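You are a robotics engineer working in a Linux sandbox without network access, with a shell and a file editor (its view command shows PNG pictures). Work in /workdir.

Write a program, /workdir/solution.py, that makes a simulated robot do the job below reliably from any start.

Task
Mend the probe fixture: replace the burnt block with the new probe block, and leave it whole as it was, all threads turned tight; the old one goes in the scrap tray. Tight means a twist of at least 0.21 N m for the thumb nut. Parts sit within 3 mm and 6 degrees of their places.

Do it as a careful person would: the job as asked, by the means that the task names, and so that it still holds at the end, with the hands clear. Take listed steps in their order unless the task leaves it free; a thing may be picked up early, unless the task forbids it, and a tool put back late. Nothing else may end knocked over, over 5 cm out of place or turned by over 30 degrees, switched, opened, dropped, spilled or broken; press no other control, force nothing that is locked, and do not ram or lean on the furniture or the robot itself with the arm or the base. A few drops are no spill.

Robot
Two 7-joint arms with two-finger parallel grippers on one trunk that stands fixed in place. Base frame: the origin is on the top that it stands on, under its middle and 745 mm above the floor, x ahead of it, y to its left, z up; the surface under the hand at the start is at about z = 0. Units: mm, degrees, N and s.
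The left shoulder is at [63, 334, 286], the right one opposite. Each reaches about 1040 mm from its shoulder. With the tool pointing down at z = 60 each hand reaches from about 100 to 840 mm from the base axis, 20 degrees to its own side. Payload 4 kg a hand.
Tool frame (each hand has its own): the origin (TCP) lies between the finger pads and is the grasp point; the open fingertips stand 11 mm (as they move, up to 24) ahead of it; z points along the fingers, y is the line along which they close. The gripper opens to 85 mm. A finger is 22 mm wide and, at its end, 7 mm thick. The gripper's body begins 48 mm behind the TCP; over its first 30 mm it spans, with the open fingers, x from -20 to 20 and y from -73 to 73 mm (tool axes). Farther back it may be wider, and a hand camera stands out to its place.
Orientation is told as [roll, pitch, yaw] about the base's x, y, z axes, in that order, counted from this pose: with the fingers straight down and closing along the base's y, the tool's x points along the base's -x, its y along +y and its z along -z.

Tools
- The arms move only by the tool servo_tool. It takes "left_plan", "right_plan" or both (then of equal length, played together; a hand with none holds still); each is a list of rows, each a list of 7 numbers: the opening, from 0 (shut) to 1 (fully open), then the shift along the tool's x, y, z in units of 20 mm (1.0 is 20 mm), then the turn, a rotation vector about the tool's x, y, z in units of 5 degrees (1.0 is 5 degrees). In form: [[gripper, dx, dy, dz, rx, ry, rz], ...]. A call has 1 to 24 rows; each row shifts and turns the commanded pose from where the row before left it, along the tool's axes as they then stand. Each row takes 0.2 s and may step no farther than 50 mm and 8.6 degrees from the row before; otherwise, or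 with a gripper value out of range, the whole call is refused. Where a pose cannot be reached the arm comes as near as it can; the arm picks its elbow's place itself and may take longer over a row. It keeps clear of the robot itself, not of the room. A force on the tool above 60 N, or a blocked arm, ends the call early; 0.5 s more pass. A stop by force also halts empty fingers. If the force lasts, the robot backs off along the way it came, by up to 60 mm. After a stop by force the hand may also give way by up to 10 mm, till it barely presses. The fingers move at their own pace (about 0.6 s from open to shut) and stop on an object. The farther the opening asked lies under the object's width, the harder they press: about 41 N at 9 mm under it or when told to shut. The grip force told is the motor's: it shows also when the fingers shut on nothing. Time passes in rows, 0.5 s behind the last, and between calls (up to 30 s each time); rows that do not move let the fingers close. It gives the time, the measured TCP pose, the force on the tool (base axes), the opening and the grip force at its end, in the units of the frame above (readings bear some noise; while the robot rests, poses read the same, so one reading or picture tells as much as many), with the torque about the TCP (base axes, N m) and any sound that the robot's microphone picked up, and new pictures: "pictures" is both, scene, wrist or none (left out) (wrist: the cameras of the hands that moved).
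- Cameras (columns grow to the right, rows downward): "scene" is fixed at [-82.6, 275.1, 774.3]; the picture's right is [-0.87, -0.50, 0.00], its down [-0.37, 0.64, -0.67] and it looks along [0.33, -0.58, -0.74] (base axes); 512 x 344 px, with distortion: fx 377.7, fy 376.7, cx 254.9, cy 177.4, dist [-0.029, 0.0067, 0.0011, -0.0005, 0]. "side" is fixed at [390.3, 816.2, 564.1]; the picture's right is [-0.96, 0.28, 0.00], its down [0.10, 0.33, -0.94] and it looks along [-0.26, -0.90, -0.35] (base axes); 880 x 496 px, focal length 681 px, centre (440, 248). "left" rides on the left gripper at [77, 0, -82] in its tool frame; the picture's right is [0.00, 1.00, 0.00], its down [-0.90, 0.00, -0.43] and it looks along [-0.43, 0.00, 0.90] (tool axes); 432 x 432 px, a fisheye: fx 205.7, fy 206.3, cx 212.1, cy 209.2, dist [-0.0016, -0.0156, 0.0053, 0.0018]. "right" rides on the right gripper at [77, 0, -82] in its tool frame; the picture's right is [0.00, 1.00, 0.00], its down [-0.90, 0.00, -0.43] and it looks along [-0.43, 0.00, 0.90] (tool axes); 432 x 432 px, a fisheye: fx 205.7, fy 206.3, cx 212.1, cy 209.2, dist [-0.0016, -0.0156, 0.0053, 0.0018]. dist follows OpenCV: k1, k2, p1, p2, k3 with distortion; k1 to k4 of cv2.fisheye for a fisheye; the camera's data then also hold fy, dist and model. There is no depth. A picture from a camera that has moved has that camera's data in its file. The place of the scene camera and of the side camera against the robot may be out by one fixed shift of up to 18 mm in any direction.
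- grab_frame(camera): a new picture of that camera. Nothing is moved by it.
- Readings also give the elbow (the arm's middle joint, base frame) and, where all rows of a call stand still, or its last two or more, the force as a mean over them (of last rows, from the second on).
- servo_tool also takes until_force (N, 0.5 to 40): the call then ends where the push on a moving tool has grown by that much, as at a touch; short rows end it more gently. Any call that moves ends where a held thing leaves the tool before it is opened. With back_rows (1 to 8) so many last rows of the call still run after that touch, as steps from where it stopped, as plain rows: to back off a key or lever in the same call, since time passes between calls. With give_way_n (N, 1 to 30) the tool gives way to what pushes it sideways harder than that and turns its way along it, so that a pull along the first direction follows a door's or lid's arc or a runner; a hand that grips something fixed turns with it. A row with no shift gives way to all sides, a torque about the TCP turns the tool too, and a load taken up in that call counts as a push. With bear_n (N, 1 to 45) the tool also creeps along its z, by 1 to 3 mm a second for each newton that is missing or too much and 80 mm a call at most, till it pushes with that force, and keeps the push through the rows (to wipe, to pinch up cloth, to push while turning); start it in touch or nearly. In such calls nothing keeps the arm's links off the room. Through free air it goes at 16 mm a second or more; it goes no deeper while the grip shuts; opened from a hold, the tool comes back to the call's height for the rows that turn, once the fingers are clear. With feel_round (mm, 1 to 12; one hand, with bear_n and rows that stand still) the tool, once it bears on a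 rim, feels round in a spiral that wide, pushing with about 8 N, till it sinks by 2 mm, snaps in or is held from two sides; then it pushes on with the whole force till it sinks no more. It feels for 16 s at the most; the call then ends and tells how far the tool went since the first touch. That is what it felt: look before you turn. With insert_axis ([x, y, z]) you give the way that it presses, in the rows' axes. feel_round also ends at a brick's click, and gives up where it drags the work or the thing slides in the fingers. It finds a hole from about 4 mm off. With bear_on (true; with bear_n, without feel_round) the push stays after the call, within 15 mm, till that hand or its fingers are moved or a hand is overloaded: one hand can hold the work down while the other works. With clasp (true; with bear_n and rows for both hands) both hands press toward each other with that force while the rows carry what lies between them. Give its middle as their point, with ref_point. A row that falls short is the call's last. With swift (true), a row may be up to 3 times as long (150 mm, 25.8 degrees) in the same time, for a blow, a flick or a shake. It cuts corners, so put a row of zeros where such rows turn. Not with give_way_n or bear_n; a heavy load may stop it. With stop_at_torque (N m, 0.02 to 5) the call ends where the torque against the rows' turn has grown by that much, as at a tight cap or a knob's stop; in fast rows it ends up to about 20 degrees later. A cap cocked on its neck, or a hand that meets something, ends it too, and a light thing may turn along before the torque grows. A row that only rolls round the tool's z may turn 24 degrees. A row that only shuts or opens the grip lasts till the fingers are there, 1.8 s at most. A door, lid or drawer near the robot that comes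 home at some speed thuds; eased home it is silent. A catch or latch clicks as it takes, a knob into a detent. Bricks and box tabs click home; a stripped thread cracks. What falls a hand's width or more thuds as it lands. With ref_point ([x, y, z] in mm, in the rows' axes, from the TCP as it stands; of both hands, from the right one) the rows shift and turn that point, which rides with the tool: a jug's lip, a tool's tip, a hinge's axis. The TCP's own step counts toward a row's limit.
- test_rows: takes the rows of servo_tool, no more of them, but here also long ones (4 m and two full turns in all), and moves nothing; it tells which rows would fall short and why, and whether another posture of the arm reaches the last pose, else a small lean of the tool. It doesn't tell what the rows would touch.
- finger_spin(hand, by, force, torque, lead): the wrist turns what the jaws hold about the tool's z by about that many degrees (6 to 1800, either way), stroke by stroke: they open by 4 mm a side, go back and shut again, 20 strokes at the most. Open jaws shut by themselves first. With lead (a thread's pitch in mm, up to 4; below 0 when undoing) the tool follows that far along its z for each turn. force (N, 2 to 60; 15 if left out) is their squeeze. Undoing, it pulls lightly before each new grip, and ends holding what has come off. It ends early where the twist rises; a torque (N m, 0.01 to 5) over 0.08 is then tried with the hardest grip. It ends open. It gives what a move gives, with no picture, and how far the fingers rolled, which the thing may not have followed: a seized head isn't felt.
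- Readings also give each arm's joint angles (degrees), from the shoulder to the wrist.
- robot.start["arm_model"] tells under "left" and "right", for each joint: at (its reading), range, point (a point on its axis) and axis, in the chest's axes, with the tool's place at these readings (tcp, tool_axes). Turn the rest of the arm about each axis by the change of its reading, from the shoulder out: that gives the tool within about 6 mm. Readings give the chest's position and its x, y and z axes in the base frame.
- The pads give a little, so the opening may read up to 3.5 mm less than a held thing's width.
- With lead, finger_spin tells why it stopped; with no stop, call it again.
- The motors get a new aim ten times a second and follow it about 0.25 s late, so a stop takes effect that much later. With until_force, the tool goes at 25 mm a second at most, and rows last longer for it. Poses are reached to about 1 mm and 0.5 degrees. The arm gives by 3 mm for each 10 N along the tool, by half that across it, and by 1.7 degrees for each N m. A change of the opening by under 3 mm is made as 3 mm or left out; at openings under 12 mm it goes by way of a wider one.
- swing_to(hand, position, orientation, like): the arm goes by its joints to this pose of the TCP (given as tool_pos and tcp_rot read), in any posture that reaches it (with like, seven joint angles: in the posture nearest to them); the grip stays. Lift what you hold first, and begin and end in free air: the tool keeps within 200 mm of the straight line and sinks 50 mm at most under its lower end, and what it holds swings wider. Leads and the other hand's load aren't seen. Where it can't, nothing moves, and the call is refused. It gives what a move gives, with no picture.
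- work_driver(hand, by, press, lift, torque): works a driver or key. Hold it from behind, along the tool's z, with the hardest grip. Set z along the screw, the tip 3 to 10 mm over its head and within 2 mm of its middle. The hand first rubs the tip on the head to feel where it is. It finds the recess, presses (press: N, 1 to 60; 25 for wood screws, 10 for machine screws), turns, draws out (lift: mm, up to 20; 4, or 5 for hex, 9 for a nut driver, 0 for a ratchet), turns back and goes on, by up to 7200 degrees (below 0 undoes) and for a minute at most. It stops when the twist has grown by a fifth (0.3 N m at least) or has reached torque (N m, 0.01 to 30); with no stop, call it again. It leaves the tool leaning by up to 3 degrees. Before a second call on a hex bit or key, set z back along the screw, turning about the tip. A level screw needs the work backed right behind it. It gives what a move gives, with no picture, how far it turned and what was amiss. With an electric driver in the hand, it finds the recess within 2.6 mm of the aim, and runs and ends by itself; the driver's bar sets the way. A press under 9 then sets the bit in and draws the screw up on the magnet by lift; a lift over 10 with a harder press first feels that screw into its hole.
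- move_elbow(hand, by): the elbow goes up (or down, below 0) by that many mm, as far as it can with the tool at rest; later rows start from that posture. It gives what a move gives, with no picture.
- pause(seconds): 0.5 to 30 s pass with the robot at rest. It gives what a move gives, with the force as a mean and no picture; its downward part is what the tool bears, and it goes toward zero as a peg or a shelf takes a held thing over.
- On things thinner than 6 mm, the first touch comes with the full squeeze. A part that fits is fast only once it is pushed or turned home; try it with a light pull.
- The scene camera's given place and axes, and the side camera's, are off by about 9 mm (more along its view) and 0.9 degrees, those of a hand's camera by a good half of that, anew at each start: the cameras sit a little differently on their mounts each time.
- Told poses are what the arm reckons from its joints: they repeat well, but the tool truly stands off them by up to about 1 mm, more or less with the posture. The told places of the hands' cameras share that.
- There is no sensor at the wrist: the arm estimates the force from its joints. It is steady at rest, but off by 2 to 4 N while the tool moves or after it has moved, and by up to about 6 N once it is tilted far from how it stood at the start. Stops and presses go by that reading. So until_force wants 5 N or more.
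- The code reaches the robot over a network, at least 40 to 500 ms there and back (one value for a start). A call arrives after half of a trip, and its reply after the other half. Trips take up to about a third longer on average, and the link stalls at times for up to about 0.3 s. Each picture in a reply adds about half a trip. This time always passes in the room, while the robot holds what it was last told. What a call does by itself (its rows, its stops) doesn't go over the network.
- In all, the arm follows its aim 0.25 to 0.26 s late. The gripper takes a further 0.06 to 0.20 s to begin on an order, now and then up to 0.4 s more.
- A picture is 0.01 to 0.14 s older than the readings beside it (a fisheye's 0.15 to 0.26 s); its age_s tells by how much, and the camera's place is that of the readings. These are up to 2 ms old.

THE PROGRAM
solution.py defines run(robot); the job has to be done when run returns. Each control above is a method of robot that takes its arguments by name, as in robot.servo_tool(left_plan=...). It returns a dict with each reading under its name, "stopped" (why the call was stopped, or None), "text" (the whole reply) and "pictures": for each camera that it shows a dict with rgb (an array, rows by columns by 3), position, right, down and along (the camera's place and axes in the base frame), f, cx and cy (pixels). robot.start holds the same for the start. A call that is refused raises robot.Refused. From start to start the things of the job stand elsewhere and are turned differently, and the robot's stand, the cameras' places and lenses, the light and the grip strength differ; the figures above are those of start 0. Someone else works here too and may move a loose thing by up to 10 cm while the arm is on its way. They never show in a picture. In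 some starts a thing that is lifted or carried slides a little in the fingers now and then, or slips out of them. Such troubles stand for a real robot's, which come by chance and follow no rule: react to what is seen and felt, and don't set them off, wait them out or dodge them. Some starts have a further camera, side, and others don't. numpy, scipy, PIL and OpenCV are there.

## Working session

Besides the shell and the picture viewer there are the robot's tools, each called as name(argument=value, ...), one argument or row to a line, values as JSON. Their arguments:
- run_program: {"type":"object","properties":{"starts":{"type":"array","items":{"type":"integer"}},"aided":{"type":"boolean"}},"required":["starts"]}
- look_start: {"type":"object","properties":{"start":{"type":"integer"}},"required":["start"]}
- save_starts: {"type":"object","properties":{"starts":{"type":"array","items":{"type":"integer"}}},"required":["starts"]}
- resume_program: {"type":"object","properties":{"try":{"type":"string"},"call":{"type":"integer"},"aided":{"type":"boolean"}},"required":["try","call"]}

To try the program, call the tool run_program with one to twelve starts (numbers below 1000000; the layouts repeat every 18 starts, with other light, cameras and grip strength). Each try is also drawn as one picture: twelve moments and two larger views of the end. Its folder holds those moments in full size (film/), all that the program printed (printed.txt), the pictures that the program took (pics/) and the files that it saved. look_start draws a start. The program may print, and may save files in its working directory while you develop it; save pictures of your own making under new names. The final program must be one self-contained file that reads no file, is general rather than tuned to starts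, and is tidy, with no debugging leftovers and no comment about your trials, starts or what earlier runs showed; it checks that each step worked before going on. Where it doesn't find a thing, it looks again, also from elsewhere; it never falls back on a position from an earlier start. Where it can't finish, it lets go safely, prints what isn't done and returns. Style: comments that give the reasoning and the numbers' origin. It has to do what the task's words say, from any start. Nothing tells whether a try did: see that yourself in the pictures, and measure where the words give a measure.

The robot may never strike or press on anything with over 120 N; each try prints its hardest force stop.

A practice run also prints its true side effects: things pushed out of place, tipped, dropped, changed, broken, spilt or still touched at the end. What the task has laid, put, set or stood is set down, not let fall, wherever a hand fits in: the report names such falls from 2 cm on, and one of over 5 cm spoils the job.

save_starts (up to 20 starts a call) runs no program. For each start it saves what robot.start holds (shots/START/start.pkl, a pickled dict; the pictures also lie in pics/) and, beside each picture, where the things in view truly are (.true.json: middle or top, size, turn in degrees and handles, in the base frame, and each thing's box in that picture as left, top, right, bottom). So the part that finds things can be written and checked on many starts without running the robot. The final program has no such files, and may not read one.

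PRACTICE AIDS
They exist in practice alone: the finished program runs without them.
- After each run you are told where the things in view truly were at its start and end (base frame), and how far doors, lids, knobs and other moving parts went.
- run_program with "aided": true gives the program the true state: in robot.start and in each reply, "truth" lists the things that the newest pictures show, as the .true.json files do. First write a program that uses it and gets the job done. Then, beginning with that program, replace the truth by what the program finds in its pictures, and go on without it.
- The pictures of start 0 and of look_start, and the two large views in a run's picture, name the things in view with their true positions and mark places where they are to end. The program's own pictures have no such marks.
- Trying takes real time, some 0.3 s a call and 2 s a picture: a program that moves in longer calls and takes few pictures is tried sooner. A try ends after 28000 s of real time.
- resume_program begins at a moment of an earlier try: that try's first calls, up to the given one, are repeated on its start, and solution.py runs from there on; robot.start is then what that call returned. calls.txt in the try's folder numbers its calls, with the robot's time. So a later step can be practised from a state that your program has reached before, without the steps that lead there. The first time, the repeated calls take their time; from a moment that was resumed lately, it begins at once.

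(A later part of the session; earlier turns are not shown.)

View /workdir/runs/043_start1074/film.png

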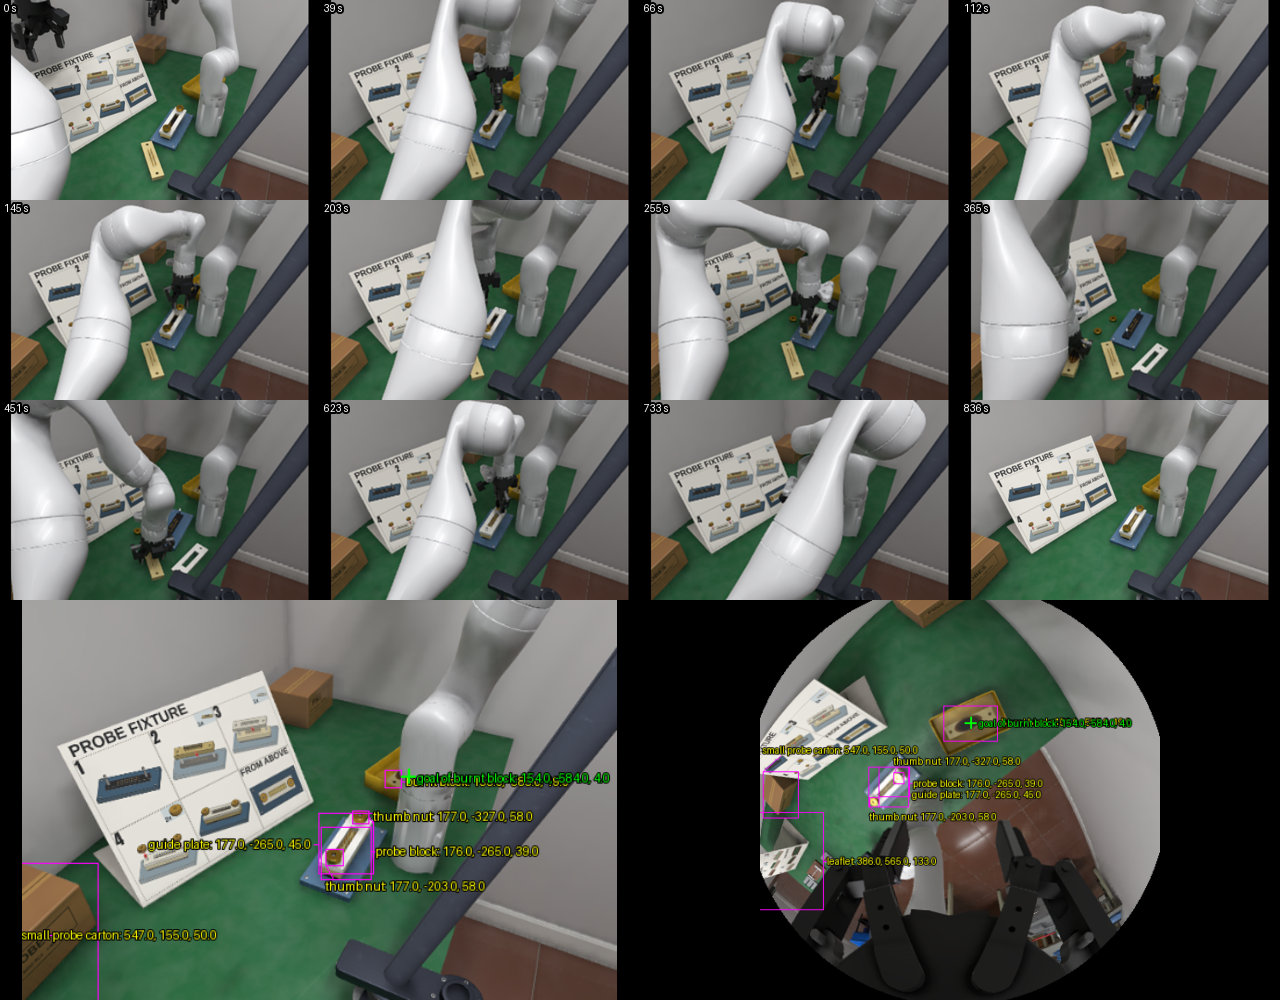

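View /workdir/runs/043_start1073/film.png

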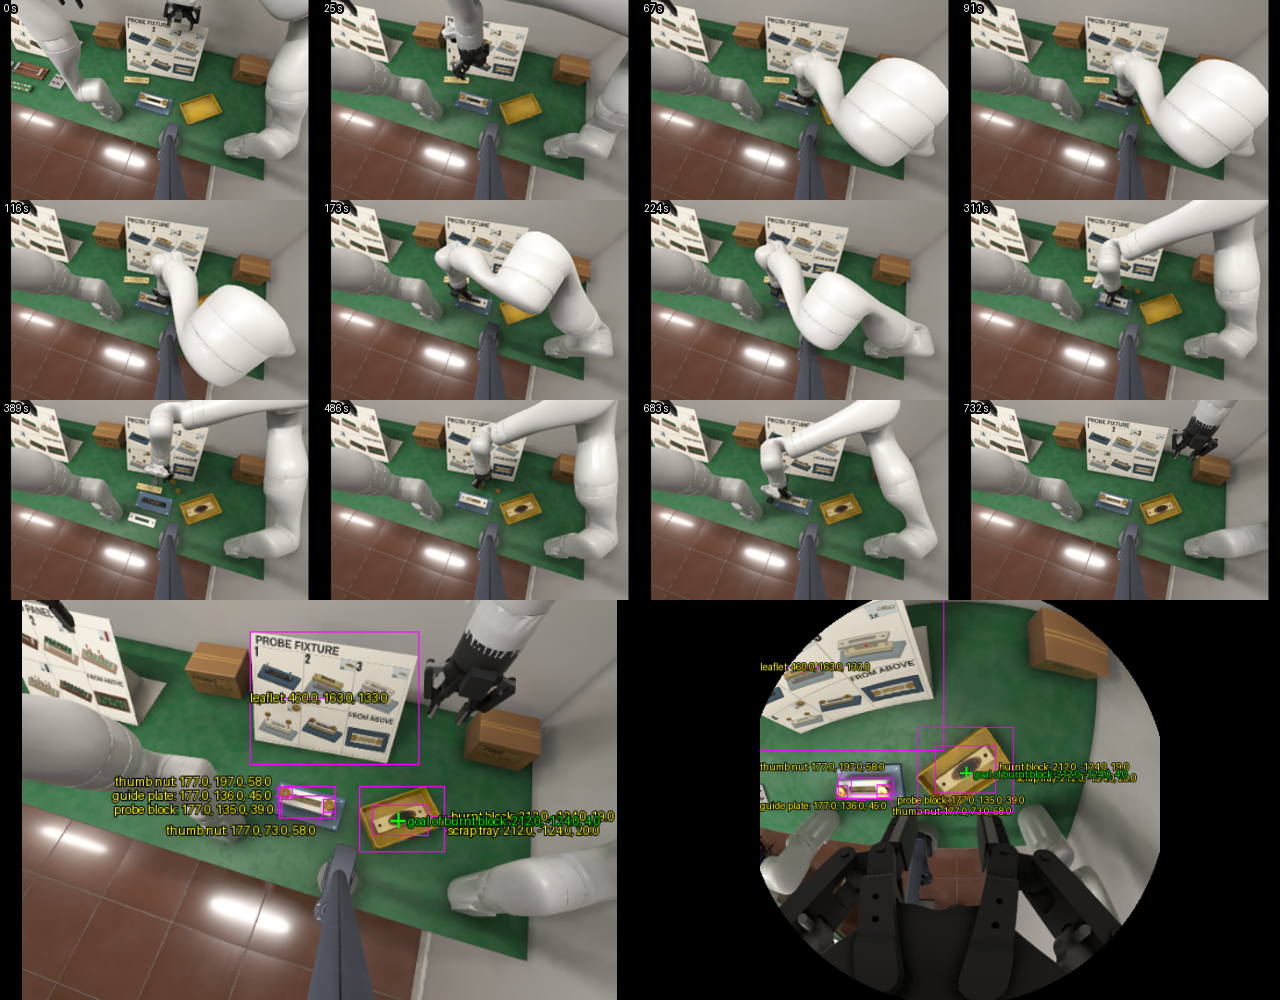

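```bash
cd /workdir; cmp final.py solution.py && echo same; grep -n "open(\|import spy\|debug\|truth\|pickle" solution.py; grep -c "left the tool" runs/043_*/printed.txt; ls runs/043_start1074; sed -n 420,900p solution.py
```

```text
same
runs/043_start1063/printed.txt:1
runs/043_start1064/printed.txt:0
runs/043_start1065/printed.txt:1
runs/043_start1066/printed.txt:2
runs/043_start1067/printed.txt:1
runs/043_start1068/printed.txt:1
runs/043_start1069/printed.txt:0
runs/043_start1070/printed.txt:0
runs/043_start1071/printed.txt:1
runs/043_start1072/printed.txt:0
runs/043_start1073/printed.txt:2
runs/043_start1074/printed.txt:2
calls.txt
film
film.png
pics
printed.txt
solution.py
def edge_errors(view, edges, pose, camera):
    """How many pixels the pose puts each edge that was found outside of where it was found."""
    return ((view.project(pose(edges.points), camera) - edges.pixels) * edges.normals).sum(1)[edges.found]


def agreement(edges, errors):
    """The share of the edges in view that a fit explains: of the telling ones or the others, whichever is less."""
    telling = edges[0].shape.telling
    visible, good = np.array([e.visible for e in edges]), np.array([e.found for e in edges])
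    good[good] = np.abs(errors) < 1.2
    return float(min(good[:, group].sum() / max(visible[:, group].sum(), 12) for group in (telling, ~telling)))


def fit_pose(views, shape, pose, spread, searches=(6, 3, 2)):
    """Lays the shape's edges on those in the pictures.

    spread says how free each of the pose's six ways is. Gives the pose, and the share of the
    edges in view that it explains.
    """
    fits = [fit_edges(views, shape, pose, spread, searches, contrast) for contrast in shape.contrasts]
    return max(fits, key=lambda fit: fit[1], default=(pose, 0.0))


def fit_edges(views, shape, pose, spread, searches, contrast):
    cameras = [view.camera for view in views]
    # From close by a millimetre is more than a pixel, and the first search reaches as many of those.
    zoom = max(1, *(view.lens["f"] / norm(camera.p - pose.p) for view, camera in zip(views, cameras)))
    for search in (zoom * searches[0], *searches) if zoom > 1.2 else searches:
        edges = [find_edges(view, shape, pose, search, contrast) for view in views]

        def errors(x):  # the last parameter is the halo, which widens or narrows the whole outline
            placed = pose.nudged(x[:6])
            return np.concatenate([edge_errors(v, e, placed, c) + x[6] for v, e, c in zip(views, edges, cameras)])

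        if sum(e.found.sum() for e in edges) < 12:
            return pose, 0.0
        x = robust_fit(errors, [*spread, shape.halo], max(0.5, search / 5))
        agree = agreement(edges, errors(x))
        pose = pose.nudged(x[:6])
    return pose, agree


def match(view, shape, z, centre, radius, ignore=None, count=1):
    """Likely level poses, best first, of a shape whose underside is at z and that lies on the mat.

    The picture is projected onto the plane of the shape's top. A place scores for the shape's
    colour inside its outline and for bare mat around it, which sets the real parts apart from
    their pictures on the white leaflet. The score is 1 at best.
    """
    cell = 1.5 if shape.disc else 3.0
    gap = 10 if shape is TRAY else 2  # the tray's tall side may show beyond its rim
    extent = int((radius + norm(shape.half) + gap + 10) / cell)
    span = np.arange(-extent, extent + 1) * cell
    plane = level_grid(span + centre[0], span + centre[1], z + shape.height)
    pixels = view.project(plane)
    seen = view.sample(view.clear if ignore is None else view.clear & ~ignore, pixels)
    own, green = view.classes[shape.colour], view.classes["green"]
    if shape is not BASE and shape is not TRAY:
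        own = np.maximum(own, 0.6 * view.bleached)
    own, green = view.sample(own, pixels), view.sample(green, pixels)
    inside = np.float32(seen * (own - green - 0.5 * np.clip(1 - own - green, 0, 1)))
    around = np.float32(seen * (2 * green - 1 - own))
    size = int((norm(shape.half) + gap + 10) / cell)
    local = level_grid(*[np.arange(-size, size + 1) * cell] * 2, 0)
    yaws = [0] if shape.disc else np.arange(0, 180, 5)
    scores = []
    for yaw in yaws:
        d = shape.outside(local @ turn([0, 0, yaw]))
        # Only a band along the rim counts: the middle holds pins, a window or another part.
        body = np.float32((d < -1) & (d > (-16 if shape is BASE else -10)))
        ring = np.float32((d > gap) & (d < gap + 10))
        scores.append(cv2.matchTemplate(inside, body / body.sum(), cv2.TM_CCORR) * 0.6
                      + cv2.matchTemplate(around, ring / ring.sum(), cv2.TM_CCORR) * 0.4)
    scores, middles = np.array(scores), plane[size:-size, size:-size]
    best, found = scores.max(0), []
    for _ in range(count):
        at = np.unravel_index(np.argmax(best), best.shape)
        found.append((float(best[at]), flat(*middles[at][:2], z, yaws[np.argmax(scores[:, at[0], at[1]])])))
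        best[norm(middles - middles[at]) < shape.size[1]] = -9
    return found


def filling(view, image, shape, poses):
    """The sum of an image over a shape's outline in each of these poses; 1 for its top seen square on."""
    sight = np.einsum("nij,ni->nj", poses.R, view.camera.p - poses.p)
    shown = np.maximum(sight / norm(sight)[:, None] @ shape.facing.T, 0)
    return (shown * view.sample(image, view.project(poses(shape.skin)))).sum(1)


def locate(views, evidence, shape, centre, bodies=()):
    """The pose, at any height and lean, in which a shape best fills its colour in pictures from several sides.

    evidence holds an image for each: 1 for the colour, -1 for any other and 0 where that tells
    nothing. Random poses near the centre are scored, less so as they sink into the bench or one of
    the bodies, and the best are varied less and less. Also gives the share of that outline which has
    the colour, and the same for a ring around it.
    """
    random, angles = np.random.default_rng(0), [180, 180, 90] if shape.disc else [90, 30, 90]
    tries = [*centre[:2], 38, 0, 0, 0] + random.uniform(-1, 1, (6000, 6)) * [45, 45, 34, *angles]
    for jitter in (8, 8, 6, 5, 4, 3, 2, 1.5, 1, 0.7, 0.5):
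        R = Rotation.from_euler("xyz", tries[:, 3:], degrees=True).as_matrix()
        poses = Pose(tries[:, :3] - R[..., 2] * shape.height / 2, R)
        score = np.mean([filling(view, cv2.GaussianBlur(image, (0, 0), 1 + jitter / 2), shape, poses)
                         for view, image in zip(views, evidence)], 0)
        sunk = depth_in(poses(shape.skin), bodies).max(1)
        order = np.argsort(sunk / 30 - score)[:40]
        steps = jitter * np.array([0.5, 0.5, 0.5, 6, 6, 6] if shape.disc else [0.7, 0.7, 0.7, 4, 0.8, 0.8])
        tries = np.vstack([tries[order], np.repeat(tries[order], 25, 0) + steps * random.normal(size=(1000, 6))])
    pose = Pose(poses.p[order[0]], R[order[0]])
    covers = [[view.cover(pose(shape.skin), grow) for grow in (0, 4, 8)] for view in views]
    shares = [[(image[part] > 0.8).sum() / max((image[part] != 0).sum(), 50) for part in (body, far & ~near)]
              for image, (body, near, far) in zip(evidence, covers)]
    return pose, float(score[order[0]]), *np.mean(shares, 0)


def roughness(views, pose):
    """How much blue changes from place to place over the middle of a block's top.

    That is under 0.02 on its plain underside and over 0.05 among its pins. A face that is hardly
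    seen counts as between the two.
    """
    grid = np.array([[[x, y, BLOCK.height + 3] for x in range(-39, 40, 3)] for y in range(-9, 10, 3)])
    weights, values = [0.3], [0.035]
    for view in views:
        sight, pixels = pose.inverse()(view.camera.p) - BLOCK.height * UP, view.project(pose(grid))
        blue = np.log(view.sample(cv2.GaussianBlur(view.rgb[..., 2], (0, 0), 0.7), pixels) + 0.05)
        weights.append(max(sight[2] / norm(sight), 0) ** 2 * view.sample(view.clear, pixels).min())
        values.append(np.mean([np.abs(np.diff(blue, axis=axis)).mean() for axis in (0, 1)]))
    return np.average(values, weights=weights)


def is_burnt(view, pose):
    """The scorch leaves a block's middle a third as bright as its ends, and grey; a shadow leaves it cream."""
    def green_and_blue(xs, ys):
        pixels = view.project(pose([[x, y, BLOCK.height] for x in xs for y in ys]))
        return 0.01 + np.median([view.sample(view.rgb[..., i], pixels) for i in (1, 2)], 1)

    middle, ends = green_and_blue((-20, -10, 0, 10, 20), (-11, 11)), green_and_blue((-52, -45, 45, 52), (-15, 15))
    return middle[0] / ends[0] - 1.5 * np.log(middle[1] / middle[0] / 0.78) < 0.5


def measure(view, shape, pose, searches=(6, 3, 2)):
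    """The pose of a level shape whose height is known, and the share of its edges that agree.

    Its size in the picture is left free, so that an error in the camera's place doesn't pull at its
    ends. From close by that size tells the error along the view, and the arm's camera is corrected.
    """
    fitted, agree = fit_pose([view], shape, pose, [8, 8, 3, 0, 0, 8], searches)
    ray = fitted(shape.height * UP) - view.camera.p
    slide = ray * (pose.p[2] - fitted.p[2]) / ray[2]
    if agree > 0.7 and shape in (BASE, BLOCK, PLATE) and norm(ray) < 190 and norm(slide) < 8:
        view.arm.mount[:3] += 0.6 * slide @ view.camera.R
    return fitted.moved(slide), agree


def calibrate(views, fixture, doubt):
    """The fixture's pose, from the outline of its base in one camera's pictures from several sides.

    The camera's mounting error turns with the hand while the base stays, so the same fit finds that
    error too; it is kept in the arm. doubt is how far the pose given may be out. Also gives the share
    of the edges that agree.
    """
    poses = [fit_pose([view], BASE, match(view, BASE, 0, fixture.p, 25)[0][1], [8, 8, 8, 1, 1, 3])[0] for view in views]
    poses = [pose.spun(180) if abs(wrap(pose.yaw - fixture.yaw)) > 90 else pose for pose in poses]
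    x = 0.0
    for scale in (3.0, 1.0, 0.5, 0.4):
        edges = [find_edges(view, BASE, pose, 2.5, BASE.contrasts[0]) for view, pose in zip(views, poses)]

        def errors(x):
            return np.concatenate([edge_errors(view, e, fixture.nudged(x[:6]), view.told.nudged(x[7:])) + x[6]
                                   for view, e in zip(views, edges)])

        x = robust_fit(errors, [doubt, doubt, 0, 0, 0, doubt / 4, 0.3, *MOUNT_SPREAD], scale, x)
        poses = [fixture.nudged(x[:6])] * len(views)
        views[0].arm.mount = x[7:]
    return poses[0], agreement(edges, errors(x))


# ---------------------------------------------------------------------------------------------
# The room: where the mat is bare, and how high things stand.

class Room:
    """A height map of the bench, made from where pictures show the mat and where they never do."""

    CELL = 4.0
    TALLEST = 280.0  # the leaflet is 265 high
    SLOPE = 2.9      # it is a tent that leans away from the robot, up 265 in 96

    def __init__(self, shoulders):
        self.cells = level_grid(np.arange(-160, 760, self.CELL), np.arange(-1000, 1000, self.CELL), 0)
        x, y = self.cells[..., 0], self.cells[..., 1]
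        self.seen, self.pale = np.zeros(x.shape, bool), np.zeros(x.shape, bool)
        # The robot's mast with foot and bracket, and its arms' bases, each with 5 mm to spare.
        self.robot = np.where((x < 72) & (np.abs(y) < 40), 126.0, np.where(np.hypot(x, y) < 57, 95.0, 0.0))
        self.robot[(x < 15) & (np.abs(y) < 28)] = 700
        for shoulder in shoulders:
            self.robot[norm(self.cells[..., :2] - shoulder[:2]) < 55] = 220
        self.snug = self.fixed = self.bench = self.bare = self.openness = self.walls = None

    def distance(self, shape, pose):
        """How far each cell is from the footprint of a thing, which may lean."""
        levels = np.linspace(0, shape.height, 1 + int(pose.tilt / 15))
        return np.min([shape.outside(flat(*pose(z * UP), pose.yaw).inverse()(self.cells)) for z in levels], 0)

    def depth(self, area):
        """How far each cell of an area is from its border."""
        return ndimage.distance_transform_edt(area) * self.CELL

    def take_in(self, view, bodies):
        """Adds a picture. bodies are the (shape, pose) of known things, which hide only mat."""
        labels, _ = ndimage.label(view.classes["green"])
        mat = (labels > 0) & (np.bincount(labels.ravel())[labels] > 300)  # green specks may be print
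        for shape, pose in bodies:
            mat |= view.cover(pose(shape.hull), 4) & ~view.classes["pale"]
            self.seen |= self.distance(shape, pose) < 6
        pixels = view.project(self.cells)
        self.seen |= view.sample(mat & view.clear, pixels) > 0.9
        self.pale |= view.sample(view.classes["pale"] & view.clear, pixels) > 0.9

        x, y = self.cells[..., 0], self.cells[..., 1]
        xs, ys = x[self.seen.sum(1) > 20, 0], y[0, self.seen.sum(0) > 20]
        if len(xs) == 0 or len(ys) == 0:
            return
        self.walls = (ys.min(), ys.max())  # walls stand right behind the mat's far edge and ends
        inside = (x <= xs.max()) & (y >= ys.min()) & (y <= ys.max())
        hidden = ndimage.binary_opening(~self.seen, np.ones((3, 3))) & (x > xs.min())
        # Mat shows under the tent's ends, so all that lies behind a large hidden patch counts as
        # covered, widening by a cell in three for a leaflet that stands askew. Nearer than 160
        # the mat is hidden by the robot itself, or by something low.
        large = ndimage.binary_opening(hidden & inside & (x > 160), np.ones((8, 8)))
        large = ndimage.binary_dilation(large, iterations=4, mask=hidden)
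        behind = np.zeros(x.shape)
        for row in range(1, len(behind)):
            before = ndimage.maximum_filter1d(behind[row - 1], 3 if row % 3 == 0 else 1)
            behind[row] = np.where((before > 0) | large[row], before + self.CELL, 0)
        top = np.maximum(np.minimum(self.SLOPE * behind, self.TALLEST), 45.0 * hidden)
        carton = large & ~ndimage.binary_dilation(self.pale, iterations=4)  # 100 high, with upright sides
        self.snug = np.where(inside, np.maximum(top, 105.0 * carton), 2000.0)
        self.fixed = ndimage.maximum_filter(self.snug, 5)  # the same with a margin of 8
        self.bench = inside & (x > xs.min())
        self.bare = (self.fixed == 0) & (self.robot == 0) & (x > xs.min() + 25)  # well off the bench's edge
        self.openness = self.depth((self.fixed < 60) & (self.robot == 0) & (x > xs.min()))

    def heights(self, bodies):
        """Height maps for a hand and for what it holds, with these things, each 4 mm larger than it is.

        The robot keeps its hands off its own body, but doesn't see what they hold.
        """
        heights = self.fixed.copy()
        for shape, pose in bodies:
            d = self.distance(shape, pose)
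            solid = (d < 4) & (d > -TRAY_WALL - 4) if shape is TRAY else d < 4
            heights[solid] = np.maximum(heights[solid], pose(shape.hull)[:, 2].max() + 4)
        return heights, np.maximum(heights, self.robot)

    def leeway(self, bodies):
        """For each cell, how far the bare mat reaches around it."""
        bare = self.bare.copy()
        for shape, pose in bodies:
            bare &= self.distance(shape, pose) > 0
        return self.depth(bare)

    def read(self, grid, points):
        index = np.round((points[..., :2] - self.cells[0, 0, :2]) / self.CELL).astype(int)
        return grid[np.clip(index[..., 0], 0, grid.shape[0] - 1), np.clip(index[..., 1], 0, grid.shape[1] - 1)]

    def in_sight(self, camera):
        """The cells of the bench where nothing tall hides a part from this place, seen at most 60 degrees aslant."""
        tall, sight = np.maximum(self.snug, self.robot), self.bench & (norm(camera - self.cells) < 2 * camera[2])
        for z in range(50, int(min(camera[2], self.TALLEST)), 20):
            sight &= self.read(tall, self.cells + (camera - self.cells) * (z - 15) / (camera[2] - 15)) < z
        return sight

    def clearance(self, heights, load, pose):
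        """How far a load is above the height maps. It is the hand's points and those of what it holds."""
        placed = [pose(points) for points in load]
        return np.min([(points[..., 2] - self.read(grid, points)).min(-1) for grid, points in zip(heights, placed)], 0)


# ---------------------------------------------------------------------------------------------
# Moving an arm.

UPPER_ARM, FOREARM, WRIST = 420.8, 314.4, 309.5  # from the arm model; the last is wrist to TCP
FULL_OPENING = 85.0
CAMERA = np.array([77.0, 0.0, -82.0])  # in tool axes


class Trouble(Exception):
    """A step did not work out. It may be tried again."""


class Link:
    """Calls the robot's controls and keeps the newest readings."""

    def __init__(self, robot):
        self.robot, self.readings = robot, dict(robot.start)

    def __call__(self, control, **arguments):
        try:
            reply = getattr(self.robot, control)(**arguments)
        except self.robot.Refused as refusal:
            raise Trouble(f"{control} was refused: {refusal}") from None
        self.readings.update(reply)
        return reply


def between(start, keys, step, angle):
    """Poses along the way through the keys, at most a step and an angle apart."""
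    poses = []
    for key in keys:
        distance, rotation = start.gap(key)
        count = max(1, int(np.ceil(max(distance / step, rotation / angle))))
        poses += [start.toward(key, i / count) for i in range(1, count + 1)]
        start = key
    return poses


class Arm:
    def __init__(self, link, name):
        self.link, self.name, self.side = link, name, 1 if name == "left" else -1
        self.shoulder = np.add(link.readings["chest position"], link.readings["arm_model"][name]["point"][1])
        self.mount = np.zeros(6)  # the camera's true place against its told one
        self.calibrated = False
        self.casts = []           # the mat's colour in each of its pictures
        self.aim = self.pose      # the commanded pose, from which rows count
        self.opening = FULL_OPENING
        self.parked = False
        self.wall = np.inf        # how far the wall on its side is from the shoulder

    def reading(self, key):
        return self.link.readings[f"{self.name}_{key}"]

    @property
    def pose(self):
        rotation = Rotation.from_euler("xyz", self.reading("tcp_rot"), degrees=True)
        return Pose(self.reading("tool_pos"), rotation.as_matrix() @ DOWN)

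    @property
    def width(self):
        return self.reading("grip_width")

    def wrist(self, pose):
        return pose.p - WRIST * pose.R[..., 2] - self.shoulder

    def stretch(self, places):
        """0 for a place on the bench in the middle of an upright hand's reach, 1 at its inner or outer limit."""
        return np.abs(norm(places[..., :2] - self.shoulder[:2]) - 480) / 210

    def twist(self, pose):
        """About the last joint's angle: zero with the camera pointing away from the shoulder."""
        return wrap(pose.yaw - bearing(self.wrist(pose)))

    def heading(self, pose):
        """The tool's yaw, counted so that a turn between two never takes the last joint through its stop."""
        return bearing(self.wrist(pose)) + self.twist(pose)

    def bend(self, pose):
        """The angle from the forearm down to the tool, with the elbow at its highest. At zero the wrist flips over."""
        wrist = self.wrist(pose)
        length, out = np.clip(norm(wrist), 200, 730), norm(wrist[..., :2])
        fold = np.arcsin((length ** 2 + FOREARM ** 2 - UPPER_ARM ** 2) / (2 * length * FOREARM))
        lean = np.arctan2((pose.R[..., :2, 2] * wrist[..., :2]).sum(-1) / out, -pose.R[..., 2, 2])
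        return np.degrees(np.arctan2(wrist[..., 2], out) + fold - lean)

    def elbow_room(self, pose):
        """How far the elbow, 60 in radius, stays from the wall. As the tool rolls it swings up to 60 degrees aside."""
        length = np.clip(norm(self.wrist(pose)), 200, 730)
        x, y, z = np.moveaxis(self.wrist(pose), -1, 0) / length
        along = (UPPER_ARM ** 2 - FOREARM ** 2 + length ** 2) / (2 * length)
        aside = np.sqrt(UPPER_ARM ** 2 - along ** 2) * (0.87 * np.abs(x) - 0.5 * self.side * y * z) / np.hypot(x, y)
        return self.wall - 60 - self.side * y * along - aside

    def berth(self, pose):
        """How far the hand is from where the robot stops it for its own body, or the elbow from the wall.

        With its camera the hand is about a circle 22 off its axis, whose middle test_rows keeps 130
        from an arm's base, 95 from an upper arm and 78 from the mast's foot.
        """
        middle, z = (pose.p + 22 * pose.R[..., 0] - 100 * pose.R[..., 2])[..., :2], pose.p[..., 2]
        to_arm = norm(np.abs(middle) - np.abs(self.shoulder[:2])) - np.where(z < 250, 130, 95)
        return np.min([to_arm, norm(middle) - np.where(z < 100, 78, 0), self.elbow_room(pose)], 0)

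    def in_range(self, pose):
        """The elbow's range lets the wrist be 254 to 722 from the shoulder; it is kept from behind the mast.

        The last joint ends at 175 degrees, of which 25 are left for the elbow's swing. The wrist must not flip.
        """
        wrist = self.wrist(pose)
        reached = (np.abs(norm(wrist) - 488) <= 234) & (wrist[..., 0] > -100)
        return reached & (np.abs(self.twist(pose)) <= 150) & (self.bend(pose) > 2)

    def strain(self, pose):
        """Small where the arm is at ease, growing near each of its limits and infinite beyond them.

        The berth is an estimate, so 8 less may be tried.
        """
        stretch, twist, berth = (norm(self.wrist(pose)) - 488) / 234, self.twist(pose) / 150, self.berth(pose)
        strain = (3 * stretch ** 8 + 2 * twist ** 4
                  + np.maximum(3 - berth, 0) / 6 + np.maximum(12 - self.bend(pose), 0) / 10)
        return np.where((berth > -8) & self.in_range(pose), strain, np.inf)[()]

    def arc(self, start, goal):
        """Keys of the straight way from pose to pose, a quarter turn apart at most."""
        heading = self.heading(start)
        if abs(self.twist(start)) > 155:  # near the stop, the forearm tells on which side of it the joint is
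            forearm = bearing(self.shoulder + self.wrist(start) - self.reading("elbow"))
            heading = forearm + wrap(start.yaw - forearm)
        yaw = self.heading(goal) - heading
        count = int(abs(yaw) / 90) + 1
        return [start.toward(goal.spun(-yaw), i / count).spun(yaw * i / count) for i in range(1, count + 1)]

    def rows(self, poses):
        steps = [a.inverse() @ b for a, b in zip([self.aim, *poses], poses)]
        return [np.r_[self.opening / FULL_OPENING, step.p / 20, turn_of(step.R) / 5].tolist() for step in steps]

    def still(self, count=1):
        return [[self.opening / FULL_OPENING, 0, 0, 0, 0, 0, 0]] * count

    def obstacle(self, keys):
        """Asks the robot: the index of the first of these poses that it can't get to, or None."""
        moves = [i for i, before in enumerate([self.aim, *keys[:-1]]) if max(before.gap(keys[i])) > 0.1]
        rows = self.rows([keys[i] for i in moves])
        short = rows and re.search(r"row (\d+)", self.link("test_rows", **{f"{self.name}_plan": rows})["text"])
        return moves[int(short[1]) - 1] if short else None

    def play(self, rows, **options):
        """Runs rows and gives the reason if they were stopped."""
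        self.parked = False
        for batch in (rows[i:i + 24] for i in range(0, len(rows), 24)):
            stopped = self.link("servo_tool", **{f"{self.name}_plan": batch}, **options)["stopped"]
            for row in batch:
                self.aim = self.aim.nudged(np.multiply(row[1:], [20, 20, 20, 5, 5, 5]))
            distance, angle = self.aim.gap(self.pose)
            if stopped or distance > 12 or angle > 4:  # the robot then commands the pose that it reached
                self.aim = self.pose
                return stopped or "the arm fell short"
        return None

    def follow(self, keys, step=45):
        """Goes through free air, in rows at least a tenth under the robot's limit of 50 mm and 8.6 degrees.

        The commanded pose isn't told, and half a degree of error in it makes 4 mm over a long way.
        So its estimate is drawn toward the pose reached, and a miss is made up for.
        """
        for way in (keys, keys[-1:], keys[-1:]):
            poses = between(self.aim, way, step, 7.8) + way[-1:]
            while poses:
                # The elbow may swing by 20 a row, and by 45 in a lean. It is watched then, near a wall and when low.
                ahead = Pose.stack(poses)
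                easy = self.elbow_room(ahead).min() > 30 and self.elbow_gap() > 140
                count = 2 if ahead.R[:6, 2, 2].max() > -0.9 else 24 if easy and ahead.R[:, 2, 2].max() < -0.9 else 6
                if stopped := self.play(self.rows(poses[:count])):
                    raise Trouble(stopped)
                if poses := poses[count:]:
                    self.raise_elbow()
            self.aim = self.aim.toward(self.pose, 0.25)
            if self.pose.gap(keys[-1])[0] < 2:
                return
            self.aim = Pose(self.pose.p, self.aim.R)
        raise Trouble("the arm fell short")

    def elbow_gap(self):
        """How far the elbow, 60 in radius, is from the wall or over the leaflet's ridge."""
        _, y, z = self.reading("elbow")
        return min(self.wall - self.side * (y - self.shoulder[1]), z - 265) - 60

    def raise_elbow(self):
        """The elbow swings aside and down as the tool rolls to and fro."""
        if (gap := self.elbow_gap()) < 100:
            self.link("move_elbow", hand=self.name, by=175 - gap)

    def feel_to(self, goal, force, via=()):
        """Moves slowly to a pose. True if a touch of this force ended it sooner."""
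        stopped = self.play(self.rows(between(self.aim, [*via, goal], 4, 8)), until_force=force)
        if stopped and "as much as was asked" not in stopped:
            raise Trouble(stopped)
        return bool(stopped)

    def press(self, along=(), **options):
        """Bears down with 8 N, as deep as that takes the tool, on the spot or along these poses."""
        self.play(self.rows(along) or self.still(4), bear_n=8, **options)
```

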